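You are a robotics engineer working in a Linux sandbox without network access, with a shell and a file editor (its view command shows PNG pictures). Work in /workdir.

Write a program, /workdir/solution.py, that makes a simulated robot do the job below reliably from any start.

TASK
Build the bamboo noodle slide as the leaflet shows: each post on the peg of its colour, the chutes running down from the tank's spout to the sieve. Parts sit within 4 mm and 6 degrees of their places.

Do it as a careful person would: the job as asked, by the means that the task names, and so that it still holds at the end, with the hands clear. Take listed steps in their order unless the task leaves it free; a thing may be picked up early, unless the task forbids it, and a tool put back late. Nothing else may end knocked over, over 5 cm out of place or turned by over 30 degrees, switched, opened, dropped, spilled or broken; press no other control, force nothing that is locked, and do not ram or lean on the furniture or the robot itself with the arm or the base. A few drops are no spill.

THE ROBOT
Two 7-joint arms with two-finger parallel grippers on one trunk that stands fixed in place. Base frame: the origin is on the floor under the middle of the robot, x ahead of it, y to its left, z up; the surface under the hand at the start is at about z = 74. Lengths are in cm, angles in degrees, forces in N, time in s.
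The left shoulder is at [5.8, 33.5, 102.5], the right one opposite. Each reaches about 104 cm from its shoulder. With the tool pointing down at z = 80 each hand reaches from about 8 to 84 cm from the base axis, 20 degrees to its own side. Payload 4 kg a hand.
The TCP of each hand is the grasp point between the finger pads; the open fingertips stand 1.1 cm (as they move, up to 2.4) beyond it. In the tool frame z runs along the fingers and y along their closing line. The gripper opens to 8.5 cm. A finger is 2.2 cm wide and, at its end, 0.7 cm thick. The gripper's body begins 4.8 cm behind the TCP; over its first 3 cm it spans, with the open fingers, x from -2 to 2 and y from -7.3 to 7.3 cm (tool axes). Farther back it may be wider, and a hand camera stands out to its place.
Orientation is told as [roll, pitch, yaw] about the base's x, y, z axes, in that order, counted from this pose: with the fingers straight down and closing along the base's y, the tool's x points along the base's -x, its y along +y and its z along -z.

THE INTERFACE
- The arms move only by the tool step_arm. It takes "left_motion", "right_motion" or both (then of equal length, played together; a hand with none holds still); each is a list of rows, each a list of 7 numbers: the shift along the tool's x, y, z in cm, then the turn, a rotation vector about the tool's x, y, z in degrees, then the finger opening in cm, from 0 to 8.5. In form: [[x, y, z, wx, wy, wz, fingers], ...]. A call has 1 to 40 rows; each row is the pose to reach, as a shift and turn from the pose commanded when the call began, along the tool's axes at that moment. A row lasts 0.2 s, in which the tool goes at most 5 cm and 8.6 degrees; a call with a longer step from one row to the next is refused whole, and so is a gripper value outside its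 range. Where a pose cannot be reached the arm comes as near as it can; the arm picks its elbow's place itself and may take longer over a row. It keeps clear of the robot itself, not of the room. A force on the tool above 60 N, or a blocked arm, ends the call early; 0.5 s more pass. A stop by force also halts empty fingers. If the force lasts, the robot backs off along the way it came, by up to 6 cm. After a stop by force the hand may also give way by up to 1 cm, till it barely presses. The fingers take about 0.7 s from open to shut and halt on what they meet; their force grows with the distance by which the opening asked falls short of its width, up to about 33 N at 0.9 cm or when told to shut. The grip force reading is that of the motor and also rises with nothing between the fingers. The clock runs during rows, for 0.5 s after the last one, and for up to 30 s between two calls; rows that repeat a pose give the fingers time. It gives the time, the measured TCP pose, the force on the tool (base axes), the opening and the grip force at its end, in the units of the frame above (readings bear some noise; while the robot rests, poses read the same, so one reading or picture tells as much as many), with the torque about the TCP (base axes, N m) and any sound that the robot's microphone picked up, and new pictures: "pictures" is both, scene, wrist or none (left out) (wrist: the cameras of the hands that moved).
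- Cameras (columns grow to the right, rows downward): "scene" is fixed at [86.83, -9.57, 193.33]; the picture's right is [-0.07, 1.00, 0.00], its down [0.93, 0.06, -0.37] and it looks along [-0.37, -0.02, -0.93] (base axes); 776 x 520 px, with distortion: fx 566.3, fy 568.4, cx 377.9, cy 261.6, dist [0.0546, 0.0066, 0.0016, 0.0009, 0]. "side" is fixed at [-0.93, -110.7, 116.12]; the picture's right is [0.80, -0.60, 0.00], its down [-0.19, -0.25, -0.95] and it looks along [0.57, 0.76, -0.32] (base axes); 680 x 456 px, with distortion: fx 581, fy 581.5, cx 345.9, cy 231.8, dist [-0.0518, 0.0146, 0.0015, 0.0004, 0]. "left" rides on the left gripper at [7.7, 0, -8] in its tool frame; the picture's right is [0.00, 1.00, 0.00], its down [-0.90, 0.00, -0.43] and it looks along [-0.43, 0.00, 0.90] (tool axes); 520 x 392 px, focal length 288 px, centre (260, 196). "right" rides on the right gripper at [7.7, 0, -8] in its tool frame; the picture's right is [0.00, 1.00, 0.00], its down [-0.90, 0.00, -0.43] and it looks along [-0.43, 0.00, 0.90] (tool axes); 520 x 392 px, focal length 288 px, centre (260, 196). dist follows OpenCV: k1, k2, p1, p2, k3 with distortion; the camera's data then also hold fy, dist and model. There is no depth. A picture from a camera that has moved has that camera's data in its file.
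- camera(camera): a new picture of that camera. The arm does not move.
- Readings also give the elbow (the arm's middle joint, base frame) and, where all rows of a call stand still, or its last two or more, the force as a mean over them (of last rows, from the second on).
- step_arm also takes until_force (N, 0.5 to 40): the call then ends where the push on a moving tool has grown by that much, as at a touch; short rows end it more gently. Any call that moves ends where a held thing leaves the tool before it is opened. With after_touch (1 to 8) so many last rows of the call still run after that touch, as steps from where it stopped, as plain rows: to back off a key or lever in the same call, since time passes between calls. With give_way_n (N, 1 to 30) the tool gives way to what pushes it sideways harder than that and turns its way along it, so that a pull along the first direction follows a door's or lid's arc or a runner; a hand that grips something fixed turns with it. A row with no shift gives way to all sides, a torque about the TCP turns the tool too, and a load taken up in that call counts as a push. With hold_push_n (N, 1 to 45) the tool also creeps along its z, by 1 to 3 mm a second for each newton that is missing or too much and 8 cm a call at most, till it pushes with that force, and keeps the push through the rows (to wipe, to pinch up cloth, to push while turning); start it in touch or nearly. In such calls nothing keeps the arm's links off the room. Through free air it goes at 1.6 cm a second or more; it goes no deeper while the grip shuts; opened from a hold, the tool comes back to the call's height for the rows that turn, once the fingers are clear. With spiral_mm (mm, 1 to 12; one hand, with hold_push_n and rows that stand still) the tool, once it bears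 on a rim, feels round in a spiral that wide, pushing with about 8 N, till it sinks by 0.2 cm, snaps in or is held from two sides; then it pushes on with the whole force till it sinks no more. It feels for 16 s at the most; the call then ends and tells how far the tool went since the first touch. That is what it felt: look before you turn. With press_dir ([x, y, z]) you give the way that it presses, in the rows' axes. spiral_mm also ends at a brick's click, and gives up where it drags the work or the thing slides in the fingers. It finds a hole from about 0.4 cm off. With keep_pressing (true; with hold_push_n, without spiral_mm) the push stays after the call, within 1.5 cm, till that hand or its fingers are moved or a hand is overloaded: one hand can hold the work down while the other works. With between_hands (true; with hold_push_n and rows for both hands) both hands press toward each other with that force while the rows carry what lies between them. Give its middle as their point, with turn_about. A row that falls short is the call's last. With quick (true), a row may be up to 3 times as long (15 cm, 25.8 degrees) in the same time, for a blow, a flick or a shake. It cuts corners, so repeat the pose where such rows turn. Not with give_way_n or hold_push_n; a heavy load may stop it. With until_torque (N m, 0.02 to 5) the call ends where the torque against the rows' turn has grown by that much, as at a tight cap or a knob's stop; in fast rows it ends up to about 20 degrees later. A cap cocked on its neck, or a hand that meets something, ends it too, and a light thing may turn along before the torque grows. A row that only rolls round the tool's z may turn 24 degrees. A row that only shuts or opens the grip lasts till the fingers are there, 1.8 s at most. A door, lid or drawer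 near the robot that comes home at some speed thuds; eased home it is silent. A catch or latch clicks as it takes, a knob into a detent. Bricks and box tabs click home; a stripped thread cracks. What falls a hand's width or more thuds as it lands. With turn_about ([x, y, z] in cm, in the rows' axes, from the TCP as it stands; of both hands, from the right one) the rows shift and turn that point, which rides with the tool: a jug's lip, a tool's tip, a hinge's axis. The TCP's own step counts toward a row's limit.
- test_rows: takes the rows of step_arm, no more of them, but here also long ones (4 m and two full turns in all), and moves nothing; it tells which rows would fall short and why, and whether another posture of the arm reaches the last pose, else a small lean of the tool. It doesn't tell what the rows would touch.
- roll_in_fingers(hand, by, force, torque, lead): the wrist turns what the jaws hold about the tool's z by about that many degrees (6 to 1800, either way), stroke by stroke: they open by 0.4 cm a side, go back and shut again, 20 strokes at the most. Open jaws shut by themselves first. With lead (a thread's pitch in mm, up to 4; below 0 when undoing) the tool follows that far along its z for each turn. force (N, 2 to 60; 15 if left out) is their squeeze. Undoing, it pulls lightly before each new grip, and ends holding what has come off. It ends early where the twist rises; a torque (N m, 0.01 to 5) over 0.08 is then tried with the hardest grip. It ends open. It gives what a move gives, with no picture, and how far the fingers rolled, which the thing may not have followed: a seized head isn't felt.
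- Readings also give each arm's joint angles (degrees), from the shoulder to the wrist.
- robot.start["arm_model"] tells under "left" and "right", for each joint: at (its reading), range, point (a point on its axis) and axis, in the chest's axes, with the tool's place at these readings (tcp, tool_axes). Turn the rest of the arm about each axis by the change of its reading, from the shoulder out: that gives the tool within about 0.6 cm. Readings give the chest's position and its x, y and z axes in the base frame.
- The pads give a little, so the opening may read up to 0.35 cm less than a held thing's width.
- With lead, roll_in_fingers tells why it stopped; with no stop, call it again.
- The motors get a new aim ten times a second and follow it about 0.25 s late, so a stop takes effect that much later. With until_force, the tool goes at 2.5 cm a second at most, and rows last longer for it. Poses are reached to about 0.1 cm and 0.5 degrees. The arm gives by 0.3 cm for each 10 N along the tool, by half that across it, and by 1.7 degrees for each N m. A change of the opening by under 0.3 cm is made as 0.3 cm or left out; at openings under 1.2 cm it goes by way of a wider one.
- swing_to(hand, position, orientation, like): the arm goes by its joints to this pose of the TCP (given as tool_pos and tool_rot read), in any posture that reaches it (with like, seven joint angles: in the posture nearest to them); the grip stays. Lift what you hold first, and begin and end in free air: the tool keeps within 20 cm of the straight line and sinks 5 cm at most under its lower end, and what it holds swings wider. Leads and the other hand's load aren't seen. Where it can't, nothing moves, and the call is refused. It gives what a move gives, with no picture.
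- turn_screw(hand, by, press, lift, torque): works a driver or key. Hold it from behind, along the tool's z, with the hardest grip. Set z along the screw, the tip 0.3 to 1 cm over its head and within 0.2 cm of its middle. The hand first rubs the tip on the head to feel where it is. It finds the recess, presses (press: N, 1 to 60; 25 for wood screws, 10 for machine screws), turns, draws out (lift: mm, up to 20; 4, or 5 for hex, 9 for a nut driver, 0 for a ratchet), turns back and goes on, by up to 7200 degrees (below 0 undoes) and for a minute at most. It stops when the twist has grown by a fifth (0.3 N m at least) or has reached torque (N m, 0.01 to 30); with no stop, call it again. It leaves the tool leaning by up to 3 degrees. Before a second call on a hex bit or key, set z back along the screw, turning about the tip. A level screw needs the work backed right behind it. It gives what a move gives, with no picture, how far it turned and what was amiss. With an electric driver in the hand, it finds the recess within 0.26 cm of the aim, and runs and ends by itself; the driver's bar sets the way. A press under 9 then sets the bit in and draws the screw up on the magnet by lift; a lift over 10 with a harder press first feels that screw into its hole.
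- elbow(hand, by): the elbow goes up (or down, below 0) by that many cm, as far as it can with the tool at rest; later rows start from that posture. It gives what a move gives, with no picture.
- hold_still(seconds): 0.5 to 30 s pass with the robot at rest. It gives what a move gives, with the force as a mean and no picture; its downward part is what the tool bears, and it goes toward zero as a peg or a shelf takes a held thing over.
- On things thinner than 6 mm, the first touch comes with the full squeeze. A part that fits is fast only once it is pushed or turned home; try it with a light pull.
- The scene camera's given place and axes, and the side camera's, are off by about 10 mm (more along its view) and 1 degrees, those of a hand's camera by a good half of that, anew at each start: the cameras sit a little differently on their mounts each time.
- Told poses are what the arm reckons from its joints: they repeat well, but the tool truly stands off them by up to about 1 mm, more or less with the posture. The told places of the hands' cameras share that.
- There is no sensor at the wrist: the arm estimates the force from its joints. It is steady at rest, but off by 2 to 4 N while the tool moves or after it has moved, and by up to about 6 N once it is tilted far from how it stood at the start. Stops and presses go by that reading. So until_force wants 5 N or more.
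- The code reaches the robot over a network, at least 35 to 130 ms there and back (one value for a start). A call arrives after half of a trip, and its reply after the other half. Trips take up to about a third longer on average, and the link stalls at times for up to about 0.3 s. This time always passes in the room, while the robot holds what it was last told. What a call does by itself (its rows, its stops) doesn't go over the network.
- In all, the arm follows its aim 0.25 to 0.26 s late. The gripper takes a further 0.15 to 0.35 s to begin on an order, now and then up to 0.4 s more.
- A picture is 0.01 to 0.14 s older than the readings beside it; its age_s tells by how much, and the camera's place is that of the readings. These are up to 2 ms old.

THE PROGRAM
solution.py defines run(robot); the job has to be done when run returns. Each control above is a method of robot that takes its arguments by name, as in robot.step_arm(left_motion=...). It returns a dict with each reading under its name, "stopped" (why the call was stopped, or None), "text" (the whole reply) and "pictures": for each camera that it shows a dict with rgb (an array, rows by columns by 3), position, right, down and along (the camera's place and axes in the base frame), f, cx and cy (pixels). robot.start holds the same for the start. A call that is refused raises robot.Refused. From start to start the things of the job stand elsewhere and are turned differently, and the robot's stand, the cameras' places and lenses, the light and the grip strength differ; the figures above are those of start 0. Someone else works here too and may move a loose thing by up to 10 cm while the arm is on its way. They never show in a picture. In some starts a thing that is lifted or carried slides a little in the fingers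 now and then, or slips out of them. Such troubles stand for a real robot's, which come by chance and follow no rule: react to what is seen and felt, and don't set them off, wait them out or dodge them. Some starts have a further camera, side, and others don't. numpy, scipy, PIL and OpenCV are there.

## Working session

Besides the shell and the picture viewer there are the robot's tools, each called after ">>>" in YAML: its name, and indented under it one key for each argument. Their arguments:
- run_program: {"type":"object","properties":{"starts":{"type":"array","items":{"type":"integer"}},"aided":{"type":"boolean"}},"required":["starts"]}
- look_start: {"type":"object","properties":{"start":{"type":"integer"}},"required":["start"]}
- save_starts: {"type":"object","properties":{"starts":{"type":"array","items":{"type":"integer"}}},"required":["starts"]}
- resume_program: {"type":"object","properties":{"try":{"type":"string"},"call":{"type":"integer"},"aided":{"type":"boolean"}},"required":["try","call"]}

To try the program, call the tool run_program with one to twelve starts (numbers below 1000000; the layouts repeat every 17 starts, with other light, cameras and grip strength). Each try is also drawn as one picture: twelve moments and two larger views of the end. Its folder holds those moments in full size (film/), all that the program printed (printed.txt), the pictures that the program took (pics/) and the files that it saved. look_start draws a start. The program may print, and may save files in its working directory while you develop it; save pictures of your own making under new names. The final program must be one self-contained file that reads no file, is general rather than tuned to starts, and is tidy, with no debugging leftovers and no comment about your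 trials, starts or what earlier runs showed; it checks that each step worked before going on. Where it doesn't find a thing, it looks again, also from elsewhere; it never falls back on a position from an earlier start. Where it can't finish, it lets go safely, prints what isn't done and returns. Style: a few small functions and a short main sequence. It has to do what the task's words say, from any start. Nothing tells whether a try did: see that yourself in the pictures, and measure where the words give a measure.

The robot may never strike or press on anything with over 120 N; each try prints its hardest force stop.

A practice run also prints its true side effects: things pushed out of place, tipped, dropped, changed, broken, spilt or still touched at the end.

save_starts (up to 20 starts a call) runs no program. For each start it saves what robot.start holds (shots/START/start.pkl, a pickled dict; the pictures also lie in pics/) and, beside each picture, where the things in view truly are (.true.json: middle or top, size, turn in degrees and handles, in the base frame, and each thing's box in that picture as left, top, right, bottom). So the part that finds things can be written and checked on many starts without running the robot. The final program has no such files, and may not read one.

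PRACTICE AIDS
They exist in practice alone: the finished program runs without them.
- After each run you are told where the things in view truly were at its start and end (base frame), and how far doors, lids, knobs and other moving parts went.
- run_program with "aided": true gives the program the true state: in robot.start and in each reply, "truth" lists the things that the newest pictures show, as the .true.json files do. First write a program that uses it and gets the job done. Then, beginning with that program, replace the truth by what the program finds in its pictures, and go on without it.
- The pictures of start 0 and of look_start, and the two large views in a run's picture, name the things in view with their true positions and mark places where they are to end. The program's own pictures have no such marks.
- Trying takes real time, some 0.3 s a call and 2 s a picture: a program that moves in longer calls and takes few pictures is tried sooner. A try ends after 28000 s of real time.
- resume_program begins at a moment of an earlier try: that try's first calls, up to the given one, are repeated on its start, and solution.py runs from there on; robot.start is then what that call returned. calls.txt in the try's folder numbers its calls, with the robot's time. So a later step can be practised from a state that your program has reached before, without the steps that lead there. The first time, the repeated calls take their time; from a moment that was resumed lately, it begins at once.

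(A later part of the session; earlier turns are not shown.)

```bash
cd /workdir && cat dev/sv.py; python dev/sv.py 040_start74 90 94 95 96 97 98; ls runs/040_start74 runs/040_start74/film; sed -n 255,267p runs/040_start74/log.txt | cut -c1-220
```

```text
"""python dev/sv.py RUN n1 n2 ... : overlay snaps"""
import sys
exec(open('dev/off.py').read())
class H_:
    def __init__(s,d): s.mount=d['mount'];s.grey=d['grey'];s.side=d['side'];s.pose=d['pose'];s.w=d['width']
    def read(s,n): return s.w
def snaps(run):
    S=pickle.load(open(glob.glob(f'runs/{run}*/snaps.pkl')[0],'rb'));png=None
    for d in S:
        if d['png'] is not None: png=d['png']
        d['png']=png
    return {d['n']:d for d in S}
def view_of(d):
    T=d['told'];raw=cv2.imdecode(d['png'],1)
    return View(H_(d),dict(right=T[:3,0],down=T[:3,1],along=T[:3,2],position=T[:3,3],rgb=raw,f=288.3,cx=260,cy=196))
def things_of(l): return [Thing(SH[n],T) for n,T in l]
if __name__=='__main__':
    S=snaps(sys.argv[1]);ims=[]
    for n in map(int,sys.argv[2:]):
        d=S[n];v=view_of(d)
        im=draw(v,things_of(d['things']),Z=1.5 if len(sys.argv)>4 else 2,others=things_of(d['others']))
        cv2.putText(im,f"{n} {d['name']}",(5,22),0,0.7,(0,255,255),2);ims.append(im)
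    while len(ims)%2 and len(ims)>1: ims.append(ims[0]*0)
    cv2.imwrite('v/a.png',np.vstack([np.hstack(ims[i:i+2]) for i in range(0,len(ims),2)]))
runs/040_start74:
calls.txt
film
film.png
log.txt
pics
printed.txt
replies.txt
snaps.pkl
solution.py
states.pkl

runs/040_start74/film:
00_0s.png
01_37s.png
02_79s.png
03_169s.png
04_243s.png
05_379s.png
06_532s.png
07_735s.png
08_1025s.png
09_1205s.png
10_1409s.png
11_1577s.png
[269 663s] plan 16 left 2.0 lid [55.   25.81 75.29] yaw -180.0 tilt 0.0 [ 54.6   25.42  78.17  10.61 -10.6  225.03] [ 54.39 -10.91 102.17  -7.51 -12.98 149.94] False
[270 668s] travel right [ 42. -62. 108.] None [ 0.15 -0.01 -0.13  0.2  -0.    0.3 ] [-43.5  20.8  -6.9  74.5   2.6  84.8  36.5]
[271 674s] travel left [53.78 24.6  82.52] None [ 0.02 -0.07  0.08  0.07  0.07 -0.15] [ 46.4  41.3  43.  106.3 -25.   35.1 -38.5]
[273 676s] measure #81 0.9 [-0.05 -0.05 -0.    0.    0.    0.  ] lid [54.95 25.76 75.29] yaw -180.0 tilt 0.0 
[275 680s] grasp None 1.76 1.78 36.3 [ 0.07  0.05 -0.    0.07  0.07 -0.05]
[277 687s] travel left [ 52.07  -7.12 105.17] None [ 0.03  0.12  0.2  -0.15 -0.17  0.29] [ 43.8  32.9  -1.7  62.5   8.6  71.9 -31.6]
[278 687s] load #82 0.65 [-0.03 -0.1  -0.05  0.05 -0.73  0.02] 1.76 lid [ 52.53  -7.28 102.12] yaw 119.6 tilt 0.9 
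[278 687s] site #83 0.48 [-0.05  0.22 -0.    0.   -0.   -0.25] base [ 46.53 -23.23  75.71] yaw -90.3 tilt 0.0 
[278 687s] support #84 0.65 [-0.01 -0.04 -0.    0.    0.    0.33] tank [ 54.8  -11.82  94.6 ] yaw -90.7 tilt 0.0 
[279 690s] travel left [ 54.28 -10.95 103.93] None [-0.   -0.04  0.   -0.1   0.2  -0.07] [ 45.4  39.   -1.2  53.7   9.2  73.8 -32.6]
[280 692s] touch False -0.08 [ 0.7 -0.9  3.7] [ 0.05  0.02 -0.08 -0.03  0.04  0.11]
[283 696s] placed #85 16 0.72 [ 0.05  0.   -0.    0.    0.   -0.  ] [ 0.05  0.   -0.  ] lid [ 54.87 -11.    99.29] yaw -90.3 tilt 0.0 
[283 696s] STEP 17
```

View /workdir/v/a.png

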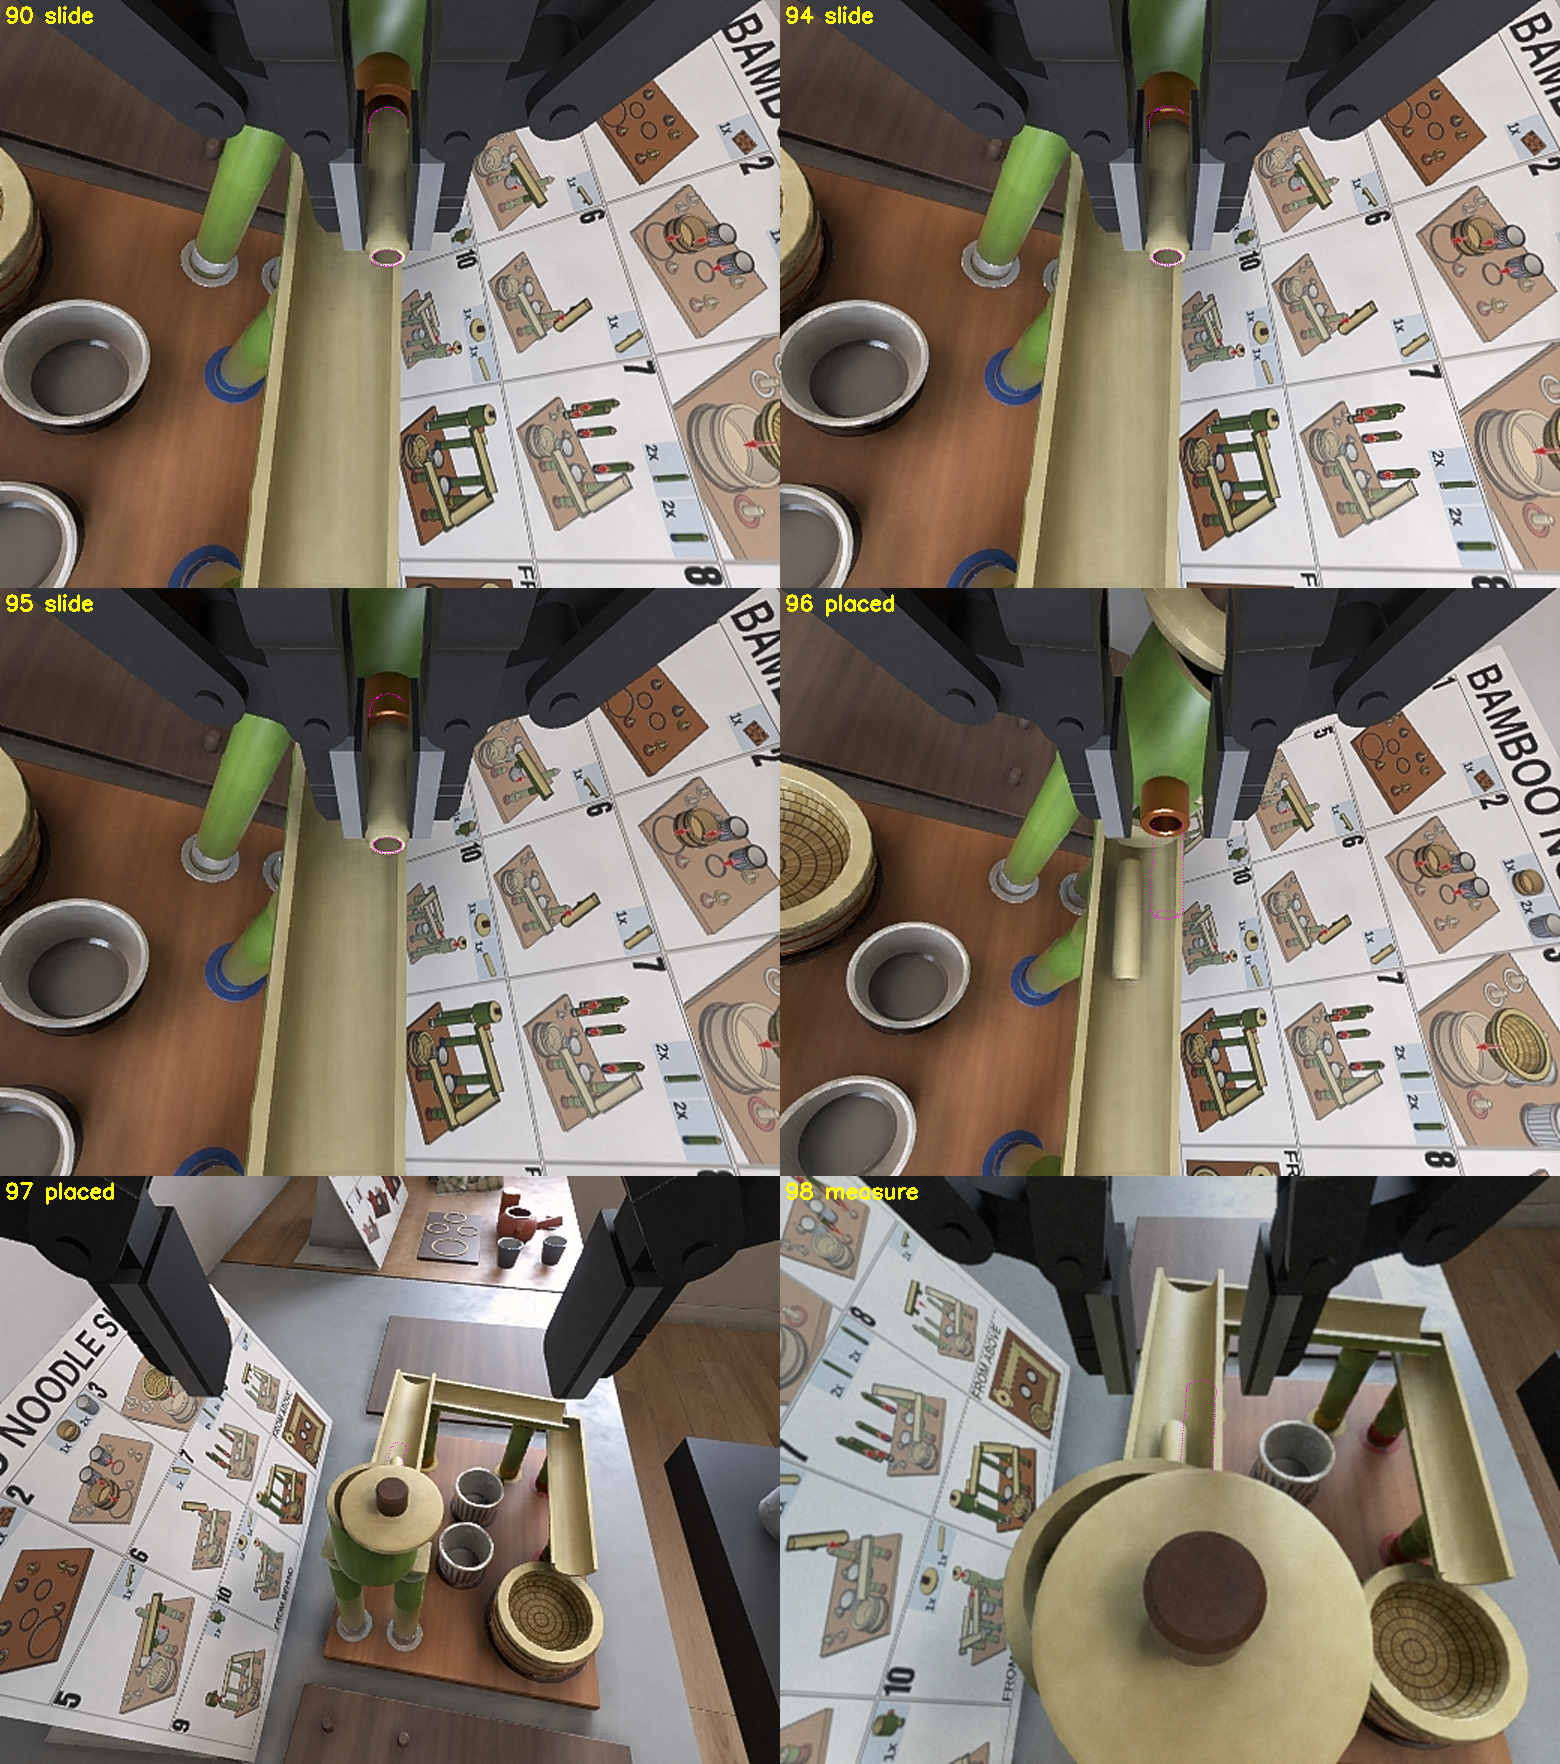

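```bash
cd /workdir && sed -n '296,307p' runs/040_start74/calls.txt | cut -c1-260; grep -n "" runs/040_start74/replies.txt | head -5 | cut -c1-300; cat src/b_parts.py
```

```text
296 726.9 s camera
297 731.6 s step_arm
298 734.5 s step_arm
299 734.6 s camera
300 736.1 s step_arm
301 736.2 s camera
302 737.6 s step_arm
303 738.7 s step_arm
304 740.5 s step_arm
305 740.5 s camera
306 746.3 s step_arm
307 746.3 s camera
1:1 step_arm {'left_motion': (27, [8.0, 32.49, -1.27, -0.0, 0.16, -180.0, 8.5])} time_s: 6.0 | left_tool_pos: [41.96, 61.97, 108.01] | left_tool_rot: [-0.1, -0.3, -179.9] | left_contact_force: [0.7, -0.9, -0.4] | left_torque: [0.17, 0.02, -0.02] | left_gripper_width: 8.53 | left_grip_force: 0.0 | le
2:2 step_arm {'right_motion': (18, [3.06, 7.99, -3.83, -10.83, 10.68, 89.52, 8.5])} time_s: 10.3 | left_tool_pos: [41.98, 61.95, 108.01] | left_tool_rot: [-0.1, -0.2, -180.0] | left_contact_force: [0.6, -0.5, -0.1] | left_torque: [0.04, 0.05, 0.02] | left_gripper_width: 8.53 | left_grip_force: 0.0 |
3:3 camera {'camera': 'right'} 
4:4 step_arm {'right_motion': (10, [-19.42, 14.03, -4.68, -0.08, 0.3, -0.1, 8.5])} time_s: 12.9 | left_tool_pos: [41.99, 61.95, 108.01] | left_tool_rot: [-0.1, -0.2, -180.0] | left_contact_force: [0.8, -0.3, 0.1] | left_torque: [-0.04, 0.06, -0.01] | left_gripper_width: 8.53 | left_grip_force: 0.1 |
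5:5 camera {'camera': 'right'} 


# ---------------------------------------------------------------- the kit

TABLE_TOP, BASE_TOP, TRAY_TOP = 74.0, 1.6, 0.8
FINGERS_DOWN = turn(y=180)
SPINS = [turn(z=a) for a in range(0, 360, 15)]
PEGS = {RED: [(9.08, -9.08), (-1.92, -9.08)], YELLOW: [(10.5, 6.43), (10.5, -4.57)],
        BLUE: [(-5.02, 8.24), (5.98, 8.24)], WHITE: [(-12.23, 10.84), (-12.23, 5.64)]}
POST_HEIGHTS = {RED: 4.0, YELLOW: 7.8, BLUE: 11.6, WHITE: 15.0}
CUP_RINGS, TUB_RING = [(-3.82, 0.63), (3.98, -0.37)], (-9.23, -7.57)
SPOUT_HEIGHT = 3.42

Grip = namedtuple("Grip", "T width opening cost firm")


def fingertips(width):
    """How far the fingertips stand beyond the TCP at an opening."""
    return 1.1 + 5.75 * (np.sqrt(1 - ((width / 2 - 0.57) / 5.75) ** 2) - 0.765)


def grips(contact, width, bites, tilts=(0, 15, 30, 45, 60), flips=(0,), gap=0.9, cost=0.0, firm=True):
    """Tool poses that close along the y of a contact frame, from above it or tilted about that y.

    A bite is how far the fingertips reach past the contact. Grips that aren't firm serve only to set a part down.
    """
    return [Grip(contact @ turn(y=tilt) @ turn(z=flip) @ FINGERS_DOWN @ shift(z=bite - fingertips(width)), width,
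                 min(width + 2 * gap * share, 8.5), cost + rank + (tilt / 25) ** 2 + 3 * (1 - share), firm)
            for (rank, bite), tilt, flip, share
            in itertools.product(enumerate(bites), sorted({*tilts, *-np.array(tilts)}), flips, (1, 0.5))]


RAKE = Grip(FINGERS_DOWN @ shift(z=-fingertips(3.2)), 3.2, 3.2, 0, False)


def make_base():
    solids = [Box(shift(z=BASE_TOP / 2), (31.45, 26.25, BASE_TOP), BOARD)]
    for paint, places in PEGS.items():
        for place in places:
            T = shift(*place, BASE_TOP + 0.01)
            solids.append(Lathe(T, [(1.8, 0, paint), (1.25, 0)]))
            solids.append(Lathe(T, [(0.6, 0, PALE), (0.6, 1.55, PALE), (0.44, 1.8, PALE + FACE), (0, 1.8)]))
    for place, r in [(CUP_RINGS[0], 2.5), (CUP_RINGS[1], 2.5), (TUB_RING, 4.99)]:
        profile = [(r + 0.34, 0, BROWN), (r + 0.34, 0.27, BROWN), (r, 0.27, BROWN), (r, 0)]
        solids.append(Lathe(shift(*place, BASE_TOP), profile))
    return Shape("base", solids, step=0.5)


def make_post(name, band):
    h = POST_HEIGHTS[band]
    profile = [(0, 1.9, BLACK), (0.68, 1.9, BLACK), (0.68, 0, GREEN), (1.19, 0, GREEN), (1.19, 0.5, band),
               (1.24, 0.5, band), (1.24, 1.7, band), (1.19, 1.7, GREEN), (1.19, h, PALE), (0.6, h, PALE + FACE),
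               (0.6, h + 0.76, PALE + FACE), (0.45, h + 1, PALE), (0, h + 1)]
    high = grips(shift(z=max(h - 1.8, 2.6)), 2.38, (1.7, 0.8))
    low = [grip for z in 1.9 + (h - 2) * spaced(h - 2, 3) for grip in
           grips(shift(z=z), 2.38, (0.3,), (30, 45, 60), cost=3)]
    lying = [grip for z in h * spaced(h, 1.4) for grip in
             grips(shift(z=z) @ turn(y=90), 2.38, (0.7, 0.3), (0, 25), (0, 180), cost=abs(z / h - 0.5) * 6, firm=False)]
    cornered = [grip for z in h * spaced(h, 2.8) for grip in
                grips(shift(z=z) @ turn(y=90), 2.3, (0.05,), (0,), (0, 180), gap=0.4,
                      cost=9 + abs(z / h - 0.5) * 12, firm=False)]
    return Shape(name, [Lathe(SAME, profile)], [(0, 0), (0, 90)], SPINS, high + low + lying + cornered)


def make_chute():
    axis = frame([(1, 0, 0), (0, 1, 0), (-0.07, 0, 1)], (0, 0, 4.27))  # sheared: it slopes, but its ends are plumb
    pipe = [(0, -9.5, PALE), (2.1, -9.5, GREEN), (2.1, 9.5, PALE), (1.74, 9.5, PALE + FACE),
            (1.74, -9.1, PALE + FACE), (0, -9.1)]
    solids = [Lathe(axis @ turn(y=90), pipe, half=True), Box(axis @ shift(x=-9.3), (0.4, 3.48, 0.01), PALE)]
    solids += [Box(axis @ shift(y=y), (19, 0.36, 0.01), PALE) for y in (-1.92, 1.92)]
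    for x, h in ((-5.5, 2.8), (5.5, 2.05)):
        profile = [(0, 1.3, BLACK), (0.68, 1.3, BLACK), (0.68, 0, GREEN), (1.23, 0, GREEN), (1.23, h, GREEN), (0, h)]
        solids.append(Lathe(shift(x), profile))
    across = [grip for flip in (0, 180) for x, cost in ((-1.6, 0), (-4, 1.5), (4, 3))
              for grip in grips(turn(z=flip) @ shift(x, 0, 4.1), 4.16, (1.5,), (0, 15, 30, 45), gap=0.8, cost=cost)]
    end = grips(shift(-9.3, 0, 4.92) @ turn(z=90), 0.4, (0.8,), (0, 35, 42), (0, 180), cost=3, firm=False)
    legs = [grip for (x, z), roll in itertools.product(((-5.5, 0.8), (5.5, 0.1)), (79, -79, 130, -130)) for grip in
            grips(shift(x, 0, z) @ turn(x=roll) @ turn(z=90), 2.46, (0.6,), (0,), (0, 180), cost=3, firm=False)]
    return Shape("chute", solids, [(0, 0), (79, 0), (-79, 0), (180, 0)], grips=across + end + legs,
                 lookalikes=[turn(z=180), *(shift(x) for x in (-4.5, -2, 2, 4.5))])


def make_tank():
    body = [(0, 1.8, GREEN), (2.87, 1.8, GREEN), (2.87, 8, PALE), (2.44, 8, PALE + FACE), (2.44, 2.6, PALE + FACE),
            (0, 2.6)]
    boss = [(0.98, 2.6, COPPER), (0.98, 4.5, COPPER), (0.64, 4.5, BLACK), (0.64, 2.9, BLACK), (0, 2.9)]
    solids = [Lathe(SAME, body), Lathe(shift(z=SPOUT_HEIGHT) @ turn(y=90), boss),
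              Box(shift(z=1.62), (2.4, 7.6, 0.36), PALE)]
    solids += [Lathe(shift(y=y), [(0, 0, GREEN), (1.26, 0, GREEN), (1.26, 1.5)]) for y in (-2.6, 2.6)]
    round_about = [grip for spin in SPINS for grip in grips(spin @ shift(z=6.3), 5.78, (1.3, 0.3), (0, 20, 35, 50))]
    toppled = [grip for spin in SPINS for tilt, z in ((85, 5.3), (135, 3.2)) for grip in
               grips(spin @ shift(z=z) @ turn(y=tilt), 5.78, (0.8,), (0,), (0, 180), firm=False)]
    return Shape("tank", solids, [(0, 0), (0, -83), (78, 0), (-78, 0), (180, 0)], grips=round_about + toppled,
                 lookalikes=[turn(z=a) for a in (30, -30, 60, -60, 90, 180)])


def make_lid():
    profile = [(0, 0, PALE), (2.3, 0, PALE), (2.3, 0.6, PALE), (2.9, 0.6, PALE), (2.9, 1.1, PALE), (0.89, 1.1, BROWN),
               (0.89, 2.58, BROWN), (0, 2.58)]
    knob = grips(shift(z=2.1), 1.78, (0.65, 0.3), (0, 15, 30))
    disc = grips(shift(z=0.85), 5.8, (0.4, 0.1), (0, 15, 30, 45), cost=4)
    toppled = [grip for tilt in (90, 160) for grip in
               grips(shift(z=0.85) @ turn(y=tilt), 5.8, (0.4, 0), (0,), (0, 180), firm=False)]
    return Shape("lid", [Lathe(SAME, profile)], [(0, 0), (0, 38), (0, 145), (0, 180)], SPINS, knob + disc + toppled)


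def make_spout():
    profile = [(0, -1, BLACK), (0.38, -1, BLACK), (0.38, -2.6, PALE), (0.48, -2.6, PALE), (0.6, -2.42, PALE),
               (0.6, 2.42, PALE), (0.48, 2.6, PALE), (0.38, 2.6, BLACK), (0.38, 1, BLACK), (0, 1)]
    spins = [spin @ end for spin in SPINS[::2] for end in (SAME, turn(y=180))]
    near_end = [grip for tilt, bites in ((0, (0.38, 0.25)), (15, (0.12,)))
                for grip in grips(shift(z=1.2) @ turn(y=90), 1.2, bites, (tilt,))]
    lengthwise = [grip for aside, cost in ((0, 3), (-0.85, 6), (0.85, 6)) for grip in
                  grips(shift(y=aside) @ turn(y=90) @ turn(z=90), 5.2, (0.25, -0.1), (0, 15), cost=cost, firm=False)]
    return Shape("spout", [Lathe(SAME, profile)], [(0, 90)], spins, near_end + lengthwise,
                 lookalikes=[shift(z=z) for z in (-2, 2)])


def make_cup():
    profile = [(0, 0, WHITE), (2.26, 0, CHINA), (2.82, 4.55, WHITE), (2.49, 4.55, CHINA), (1.98, 0.5, CHINA), (0, 0.5)]
    outside = grips(shift(z=3.6), 5.56, (1.2, 0.3))
    wall = grips(shift(0, 2.6, 4.1) @ turn(x=-7), 0.35, (1.2,), (0, 15), (0, 180), gap=0.6, cost=4)
    toppled = [grip for tilt in (83, 132) for grip in
               grips(shift(z=2.2) @ turn(y=tilt), 5.3, (0.6,), (0,), (0, 180), firm=False)]
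    return Shape("cup", [Lathe(SAME, profile)], [(0, 0), (0, 83), (0, 180)], SPINS, outside + wall + toppled)


def make_tub():
    profile = [(0, 0, WOOD), (4.66, 0, WOOD + FACE), (5.01, 4.1, WOOD), (4.38, 4.1, WOOD + FACE), (4.1, 0.7, WOOD),
               (0, 0.7)]
    wall = grips(shift(0, 4.55, 3.1) @ turn(x=-4.7), 0.93, (1.4,), (0, 15, 30), (0, 180))
    return Shape("tub", [Lathe(SAME, profile)], [(0, 0), (180, 0)], SPINS, wall)


def make_sieve():
    profile = [(0, 0, WOOD), (3.1, 0, WOOD), (4.1, 2.38, PALE), (4.78, 2.38, PALE), (4.78, 3.13, PALE),
               (3.84, 3.13, WOOD), (2.8, 0.4, WOOD), (0, 0.4)]
    flange = grips(shift(0, 4.28, 2.8), 1.05, (0.17,), (0, 15), (0, 180), gap=0.7)
    return Shape("sieve", [Lathe(SAME, profile)], [(0, 0), (180, 0)], SPINS, flange)


def make_tray(name, size, studs=()):
    solids = [Box(shift(z=TRAY_TOP / 2), (*size, TRAY_TOP), BROWN)]
    solids += [Box(shift(x, y, TRAY_TOP + h / 2), (long, wide, h), BROWN) for x, y, long, wide, h in studs]
    return Shape(name, solids, step=0.5)


def make_gripper(width):
    """The fingers and palm as their own camera sees them, a little enlarged."""
    def link(a, b, thick, wide):
        a, b = np.array(a), np.array(b)
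        return shift(0, *(a + b) / 2) @ turn(x=-heading((b - a)[::-1])), (wide, thick, norm(b - a) + thick * 0.6)

    y, tip = width / 2, fingertips(width)
    bend = np.arccos((y - 0.57) / 5.75) - np.radians(56.8)
    finger = [(shift(0, y + 0.7, tip - 1.8), (2.6, 1.6, 4.0)), (shift(0, y + 1.55, tip - 4.8), (3.3, 3.2, 2.4)),
              link((1.32, -7.75), (y + 0.75, tip - 4.45), 1.6, 4.2),
              link((y + 2.4, tip - 5.1), (3.06 + 3.17 * np.cos(bend), -8.35 + 3.17 * np.sin(bend)), 1.7, 3.1)]
    boxes = [Box(side @ T, size, BLACK) for T, size in finger for side in (SAME, turn(z=180))]
    return Shape("gripper", boxes + [Box(shift(z=-7.7), (4.3, 7.8, 6.2), BLACK)], step=4)


BASE, CHUTE, TANK, LID, SPOUT = make_base(), make_chute(), make_tank(), make_lid(), make_spout()
CUP, TUB, SIEVE = make_cup(), make_tub(), make_sieve()
POSTS = {band: make_post(f"{name} post", band)
         for name, band in (("white", WHITE), ("blue", BLUE), ("yellow", YELLOW), ("red", RED))}
STUDS = [(x, y, 0.8, 0.8, 1.1) for x in (5, 11.8) for y in (-9.3, -3.1, 3.1, 9.3)]
TRAYS = [make_tray("post tray", (30, 25), STUDS + [(-11.9, y, 2.5, 0.5, 0.8) for y in (5.3, 8.9)]),
         make_tray("chute tray", (30, 26))]
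HOLLOWS = {CHUTE: [shift(z=4.27) @ turn(y=4) @ shift(x, 0, -1.14) @ turn(y=90) for x in np.arange(-6.5, 9, 0.75)],
           SIEVE: [shift(z=1) @ turn(z=yaw) @ turn(y=90) for yaw in range(0, 180, 15)]}  # where the spout can lie
PAGE = turn(y=30)
LEAFLET = Shape("leaflet", [Box(PAGE @ shift(0.1, 0, 15.6), (0.2, 42, 30), WHITE)], step=0.7)

# A step puts a shape at a pose on the base. It goes in along a way for a depth; its anchors are the points of
# earlier steps' parts that carry it, and it follows them by a share of their offset.
Step = namedtuple("Step", "shape T depth anchors way share", defaults=((), -UP, 1))


def leaflet_steps():
    """The steps in the leaflet's order."""
    def add(*fields):
        steps.append(Step(*fields))
        return len(steps) - 1

    def stand(band):
        return [(add(POSTS[band], shift(*peg, BASE_TOP), 1.8), (0, 0, POST_HEIGHTS[band] + 0.8)) for peg in PEGS[band]]

    def bridge(shape, band, tops, yaw):
        T = shift(*np.mean(PEGS[band], axis=0), BASE_TOP + POST_HEIGHTS[band]) @ turn(z=yaw)
        return add(shape, T, 1.0, tops)

    steps = []
    tub = add(TUB, shift(*TUB_RING, BASE_TOP), 0.3)
    for ring in CUP_RINGS:
        add(CUP, shift(*ring, BASE_TOP), 0.3)
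    add(SIEVE, steps[tub].T @ shift(z=1.78), 2.4, [(tub, (0, 0, 4.1))], -UP, 0.5)
    red, yellow = stand(RED), stand(YELLOW)
    bridge(CHUTE, RED, red, 180)
    bridge(CHUTE, YELLOW, yellow, -90)
    blue, white = stand(BLUE), stand(WHITE)
    bridge(CHUTE, BLUE, blue, 0)
    tank = bridge(TANK, WHITE, white, 0)
    add(LID, steps[tank].T @ shift(z=7.4), 0.6, [(tank, (0, 0, 8))])
    add(SPOUT, steps[tank].T @ shift(5.6, 0, SPOUT_HEIGHT) @ turn(y=90), 1.5,
        [(tank, (x, 0, SPOUT_HEIGHT)) for x in (3, 4.5)], (-1, 0, 0))
    return steps


STEPS = leaflet_steps()
```

```bash
cd /workdir && cat src/f_plan.py
```

```text
# ---------------------------------------------------------------- keeping clear

BACK, LIFT, CRUISE = 4.5, 4.0, 108
Plan = namedtuple("Plan", "cost hand thing grip pick place")
NO_PLAN = Plan(np.inf, *[None] * 5)


@lru_cache(256)
def gripper_boxes(width, opening):
    """Boxes around a gripper whose fingers move between two openings: x from, x to, |y| from, |y| to, and front."""
    tip, inner, outer = fingertips(width), width / 2, opening / 2
    return np.array([(-1.1, 1.1, inner, outer + 0.75, tip), (-1.1, 1.1, inner, outer + 1.45, tip - 0.6),
                     (-1.5, 1.5, inner, outer + 3.0, tip - 3.75), (-2, 2, inner, outer + 3.8, tip - 5.5),
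                     (-2, 2, 0, 7.2, -6), (-2, 2, 0, 3.75, -4.8), (-3.75, 3.75, 0, 3.75, -10.5),
                     (6.5, 10.2, 0, 1.4, -8.6), (-5.7, -3, 0, 2, -8.6), (-5, 8.3, 0, 4.8, -14.2)])


def box_gap(boxes, points):
    """The least distance, up to 3 cm, from points in the tool's frame to boxes that reach back to the wrist."""
    x, y, z = points[:, 0], np.abs(points[:, 1]), points[:, 2]
    near = (y < 11) & (x > -9) & (x < 13) & (z < 5.5) & (z > -38)
    x, y, z = x[near, None], y[near, None], z[near, None]
    gaps = [np.maximum(boxes[:, 0] - x, x - boxes[:, 1]), np.maximum(boxes[:, 2] - y, y - boxes[:, 3]), z - boxes[:, 4]]
    return np.sqrt((np.maximum(gaps, 0) ** 2).sum(0).min(initial=9))


class Room:
    """The things that a hand and its load have to keep clear of; a gripper at work, by a margin at least."""

    def __init__(self, things, margin=0.2):
        self.things, self.margin = things, margin
        points = np.vstack([thing.skin for thing in things])
        self.points = points[points[:, 2] > ground(points, things, 0.1) + 0.1]
        self.tree, self.costs = cKDTree(self.points), {}

    def height(self, points):
        return np.min(points[:, 2] - ground(points, self.things, 0.3))

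    def distance(self, points, reach):
        return self.tree.query(points, distance_upper_bound=reach)[0].min()

    def covers(self, thing, way):
        """Whether a part lies across a thing's way out."""
        eye, parts = thing.centre + 300 * way, [other for other in self.things if other.shape.grips]
        return np.sum(cast(parts, eye, unit(thing.skin - eye))[0] < norm(thing.skin - eye, axis=1) - 1.2) > 8

    def gaps(self, side, T, boxes, load=None):
        """How far an arm with its tool at a pose, and its load, stay from the things and from the ground."""
        corners = np.vstack([np.c_[boxes[:, x], y * boxes[:, 3], boxes[:, 4]] for x in (0, 1) for y in (-1, 1)])
        _, _, (elbow,), (wrist,) = posture(side, T[None])
        arm = np.linspace(wrist, elbow, 8)
        aside = min(box_gap(boxes, moved(inv(T), self.points)), self.distance(arm, 12) - 7)
        above = min(self.height(moved(T, corners)), self.height(arm) - 7)
        if load is not None:
            skin = moved(T @ load.T, load.shape.skin[::4])
            aside, above = min(aside, self.distance(skin, 3)), min(above, self.height(skin))
        return aside, above

    def crowding(self, side, T, grip):
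        """The cost of the gripper's nearness to things while it opens or shuts at a pose, or lifts from there."""
        aside, above = self.gaps(side, T, gripper_boxes(grip.width, grip.opening))
        if aside < self.margin or above < 0.6 * self.margin:
            return np.inf
        if T[2, 2] > -0.99:
            lifted = [self.gaps(side, shift(z=z) @ T, gripper_boxes(grip.width, grip.width))[0] for z in (2.5, 6)]
            aside = min(aside, *lifted)
        return 8 * max(0, 1 - aside / 1.3) ** 2 if aside >= self.margin else np.inf

    def cheapest(self, side, poses, costs, grip, bound=np.inf):
        """Of poses with costs of their own, the one that costs least with its crowding, if under a bound."""
        best = None
        for index in np.argsort(costs):
            if costs[index] >= bound:
                break
            key = side, poses[index].tobytes(), grip.opening
            if key not in self.costs:
                self.costs[key] = self.crowding(side, poses[index], grip)
            cost = costs[index] + self.costs[key]
            if cost < bound:
                bound, best = cost, poses[index]
        return (np.inf if best is None else bound), best


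def strain(side, poses):
    """The cost of working at poses, which the arm must also reach when drawn back and when lifted."""
    least = np.min([slack(side, p) for p in (poses, poses @ shift(z=-BACK), shift(z=LIFT + 2) @ poses)], axis=0)
    return np.where(least > 4, 8 * np.maximum(0, 1 - least / 28) ** 2, np.inf)


@lru_cache
def usable_grips(shape):
    """The grips in which the open fingers pass the shape, and only their pads come to touch it."""
    def usable(grip):
        skin = moved(inv(grip.T), shape.skin)
        return (box_gap(gripper_boxes(grip.opening, grip.opening)[:2], skin) > 0
                and box_gap(gripper_boxes(grip.width + 0.5, grip.width)[2:], skin) > 0.25)

    return list(filter(usable, shape.grips))


def plan_move(hands, thing, goal, room, whim, firm=True, bound=np.inf):
    """The cheapest way to take a thing to a goal in one grip; whims are random costs that vary a second try."""
    grips, best = [grip for grip in usable_grips(thing.shape) if grip.firm or not firm], NO_PLAN
    tools = thing.shape.spins[None] @ np.array([grip.T for grip in grips])[:, None]
    for hand in hands:
        picks, places = thing.T @ tools, goal @ tools
        pick_costs, place_costs = strain(hand.side, picks) + whim(picks.shape[:2]), strain(hand.side, places)
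        own = np.array([grip.cost for grip in grips]) + whim(len(grips))
        floors = own + pick_costs.min(1) + place_costs.min(1)
        for k in np.argsort(floors):
            spare = min(bound, best.cost) - own[k]
            if floors[k] >= spare + own[k]:
                break
            first, pick = room.cheapest(hand.side, picks[k], pick_costs[k], grips[k], spare - place_costs[k].min())
            if pick is not None:
                second, place = room.cheapest(hand.side, places[k], place_costs[k], grips[k], spare - first)
                if place is not None:
                    best = Plan(own[k] + first + second, hand, thing, grips[k], pick, place)
    return best


def free_spots(shape, rest, room, area, near):
    """Poses for a resting shape on level ground; first the roomy ones clear of the base, central and near a point."""
    (edge, right), (_, left) = area
    flat, base, spots = cKDTree(room.points[:, :2]), cKDTree(room.things[0].skin[:, :2]), []
    yaws = (0,) if shape.is_round and abs(rest[2, 2]) > 0.99 else range(0, 360, 45)
    for x, y, yaw in itertools.product(np.arange(edge + 5, 75, 2.0), np.arange(right + 8, left - 8, 2.0), yaws):
        spot = shift(x, y) @ turn(z=yaw) @ rest
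        foot = moved(spot, shape.skin[::9])
        space = min(flat.query(foot[:, :2], distance_upper_bound=7)[0].min(), 6, foot[:, 0].min() - edge)
        if space > 2:
            heights = ground(np.vstack([foot + (a, b, 0) for a in (-1, 1) for b in (-1, 1)]), room.things, 0)
            if np.ptp(heights) == 0 and heights[0] < TABLE_TOP + BASE_TOP - 0.1:
                space += min(base.query(foot[:, :2])[0].min(), 11) / 2
                cost = abs(x - 48) / 10 + np.hypot(x - near[0], y - near[1]) / 12 - space
                spots.append((cost, shift(z=heights[0]) @ spot))
    return [spot for _, spot in sorted(spots, key=lambda pair: pair[0])]


def within_reach(side, courses, wanted):
    """The courses, each moved toward or away from the shoulder as little as it takes to have the wanted slack."""
    out = courses[:, :2] - shoulder(side)[:2]
    way = np.c_[unit(out) * np.sign(48 - norm(out, axis=1, keepdims=True)), np.zeros((len(out), 4))]
    tries = courses[:, None] + np.arange(0, 20, 0.5)[:, None] * way[:, None]
    good = slack(side, poses_of(tries)) >= wanted
    return tries[np.arange(len(tries)), good.argmax(1)] if good.any(1).all() else None


def high_route(hand, goal):
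    """Three legs to a high pose that keep above anything that may stand on the table."""
    start, end = hand.course, course_of(hand.side, goal)
    raised = np.r_[start[:2], max(start[2], CRUISE - 2), start[3:]]
    return [start, raised], [raised, end], [end, end]


def humped(path, clear):
    """A path with heights as low as are clear; it climbs ahead of what is in its way and has no dips."""
    def rising(courses):
        height = min(path[[0, -1], 2])
        for course in courses:
            while height < CRUISE + 20 and not clear(np.r_[course[:2], height, course[3:]][None]):
                height += 1.5
            yield height

    heights, stations = np.minimum([*rising(path)], [*rising(path[::-1])][::-1]), np.arange(len(path))
    heights[[0, -1]] = np.maximum(heights, path[:, 2])[[0, -1]]
    return np.c_[path[:, :2], (heights - 1.5 * np.abs(stations[:, None] - stations)).max(1), path[:, 3:]]


def bowed_paths(hand, path, clear, edge):
    """A path bowed this way and that, and humped; first where a load is low and far from the table's near edge."""
    def hazard(path):
        x, _, z, _ = (poses_of(path) @ [*(hand.load.centre if hand.load else (0, 0, 0)), 1]).T
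        return np.mean(z + 0.6 * np.maximum(0, edge + 20 - x))

    arc = np.sin(np.linspace(0, np.pi, len(path)))[:, None] * np.eye(6)[0] * norm(path[-1, :2] - path[0, :2])
    yield from sorted((humped(path + bow * arc, clear) for bow in (0, 0.12, -0.12, 0.24)), key=hazard)


def line(*stops):
    """Closely spaced courses that run straight from stop to stop."""
    return np.vstack([np.linspace(a, b, int(max(norm((b - a)[:3]) / 1.5, norm((b - a)[3:]) / 6)) + 2)
                      for a, b in zip(stops, stops[1:])])


def way_out(course, clear):
    """The nearest course, at or beside the one given, from which the hand can rise freely."""
    for far, yaw in [(0, 0), *itertools.product((2, 4, 7), range(0, 360, 30))]:
        aside = course + far * np.r_[turn(z=yaw)[:2, 0], 0.5, 0, 0, 0]
        if clear(line(course, aside, np.r_[aside[:2], max(aside[2], CRUISE + 3), aside[3:]])):
            return aside
    return course


def route(hand, goal, room, opening, edge):
    """Three legs to a pose: up, across (level if the hand is empty) and down; or straight to one nearby."""
    def clear(boxes, least, leg):
        leg = within_reach(hand.side, leg, wanted)
        return leg is not None and all((np.array(room.gaps(hand.side, T, boxes, hand.load)) >= least).all()
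                                       for T in poses_of(leg))

    start, end = hand.course, course_of(hand.side, goal)
    wanted = min(8, slack(hand.side, poses_of([start, end])).min() - 0.01)
    width = round(min(hand.read("gripper_width"), WIDE_OPEN), 1)
    openings = (width, width, width) if hand.load else (width, max(width, opening), opening)
    boxes = [gripper_boxes(min(width, each), each) for each in openings]
    first, last = (0.6 * np.minimum(room.gaps(hand.side, poses_of(course), box, hand.load), 1) - 0.01
                   for course, box in ((start, boxes[0]), (end, boxes[2])))
    if len(line(start, end)) < 9 and clear(boxes[1], np.minimum(first, last) / 0.65, line(start, end)):
        return [start] * 2, within_reach(hand.side, line(start, end), wanted), [end] * 2
    leaving, crossing, arriving = (partial(clear, *pair) for pair in zip(boxes, (first, 2, last)))
    for sidestep in (False, True):
        out, back = (way_out(start, leaving), way_out(end, arriving)) if sidestep else (start, end)
        path = line(out, back)
        level = [] if hand.load else [np.c_[path[:, :2], np.full(len(path), path[:, 2].max()), path[:, 3:]]]
        for path in itertools.chain(level, bowed_paths(hand, path, crossing, edge)):
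            for floor in path[:, 2].min() + np.arange(0, 30, 1.5):
                path[:, 2] = np.maximum(path[:, 2], floor)
                up, down = line(start, out, path[0]), line(path[-1], back, end)
                if leaving(up) and crossing(path) and arriving(down):
                    return [within_reach(hand.side, leg, wanted) for leg in (up, path, down)]
    raise Trouble("there is no clear way")
```

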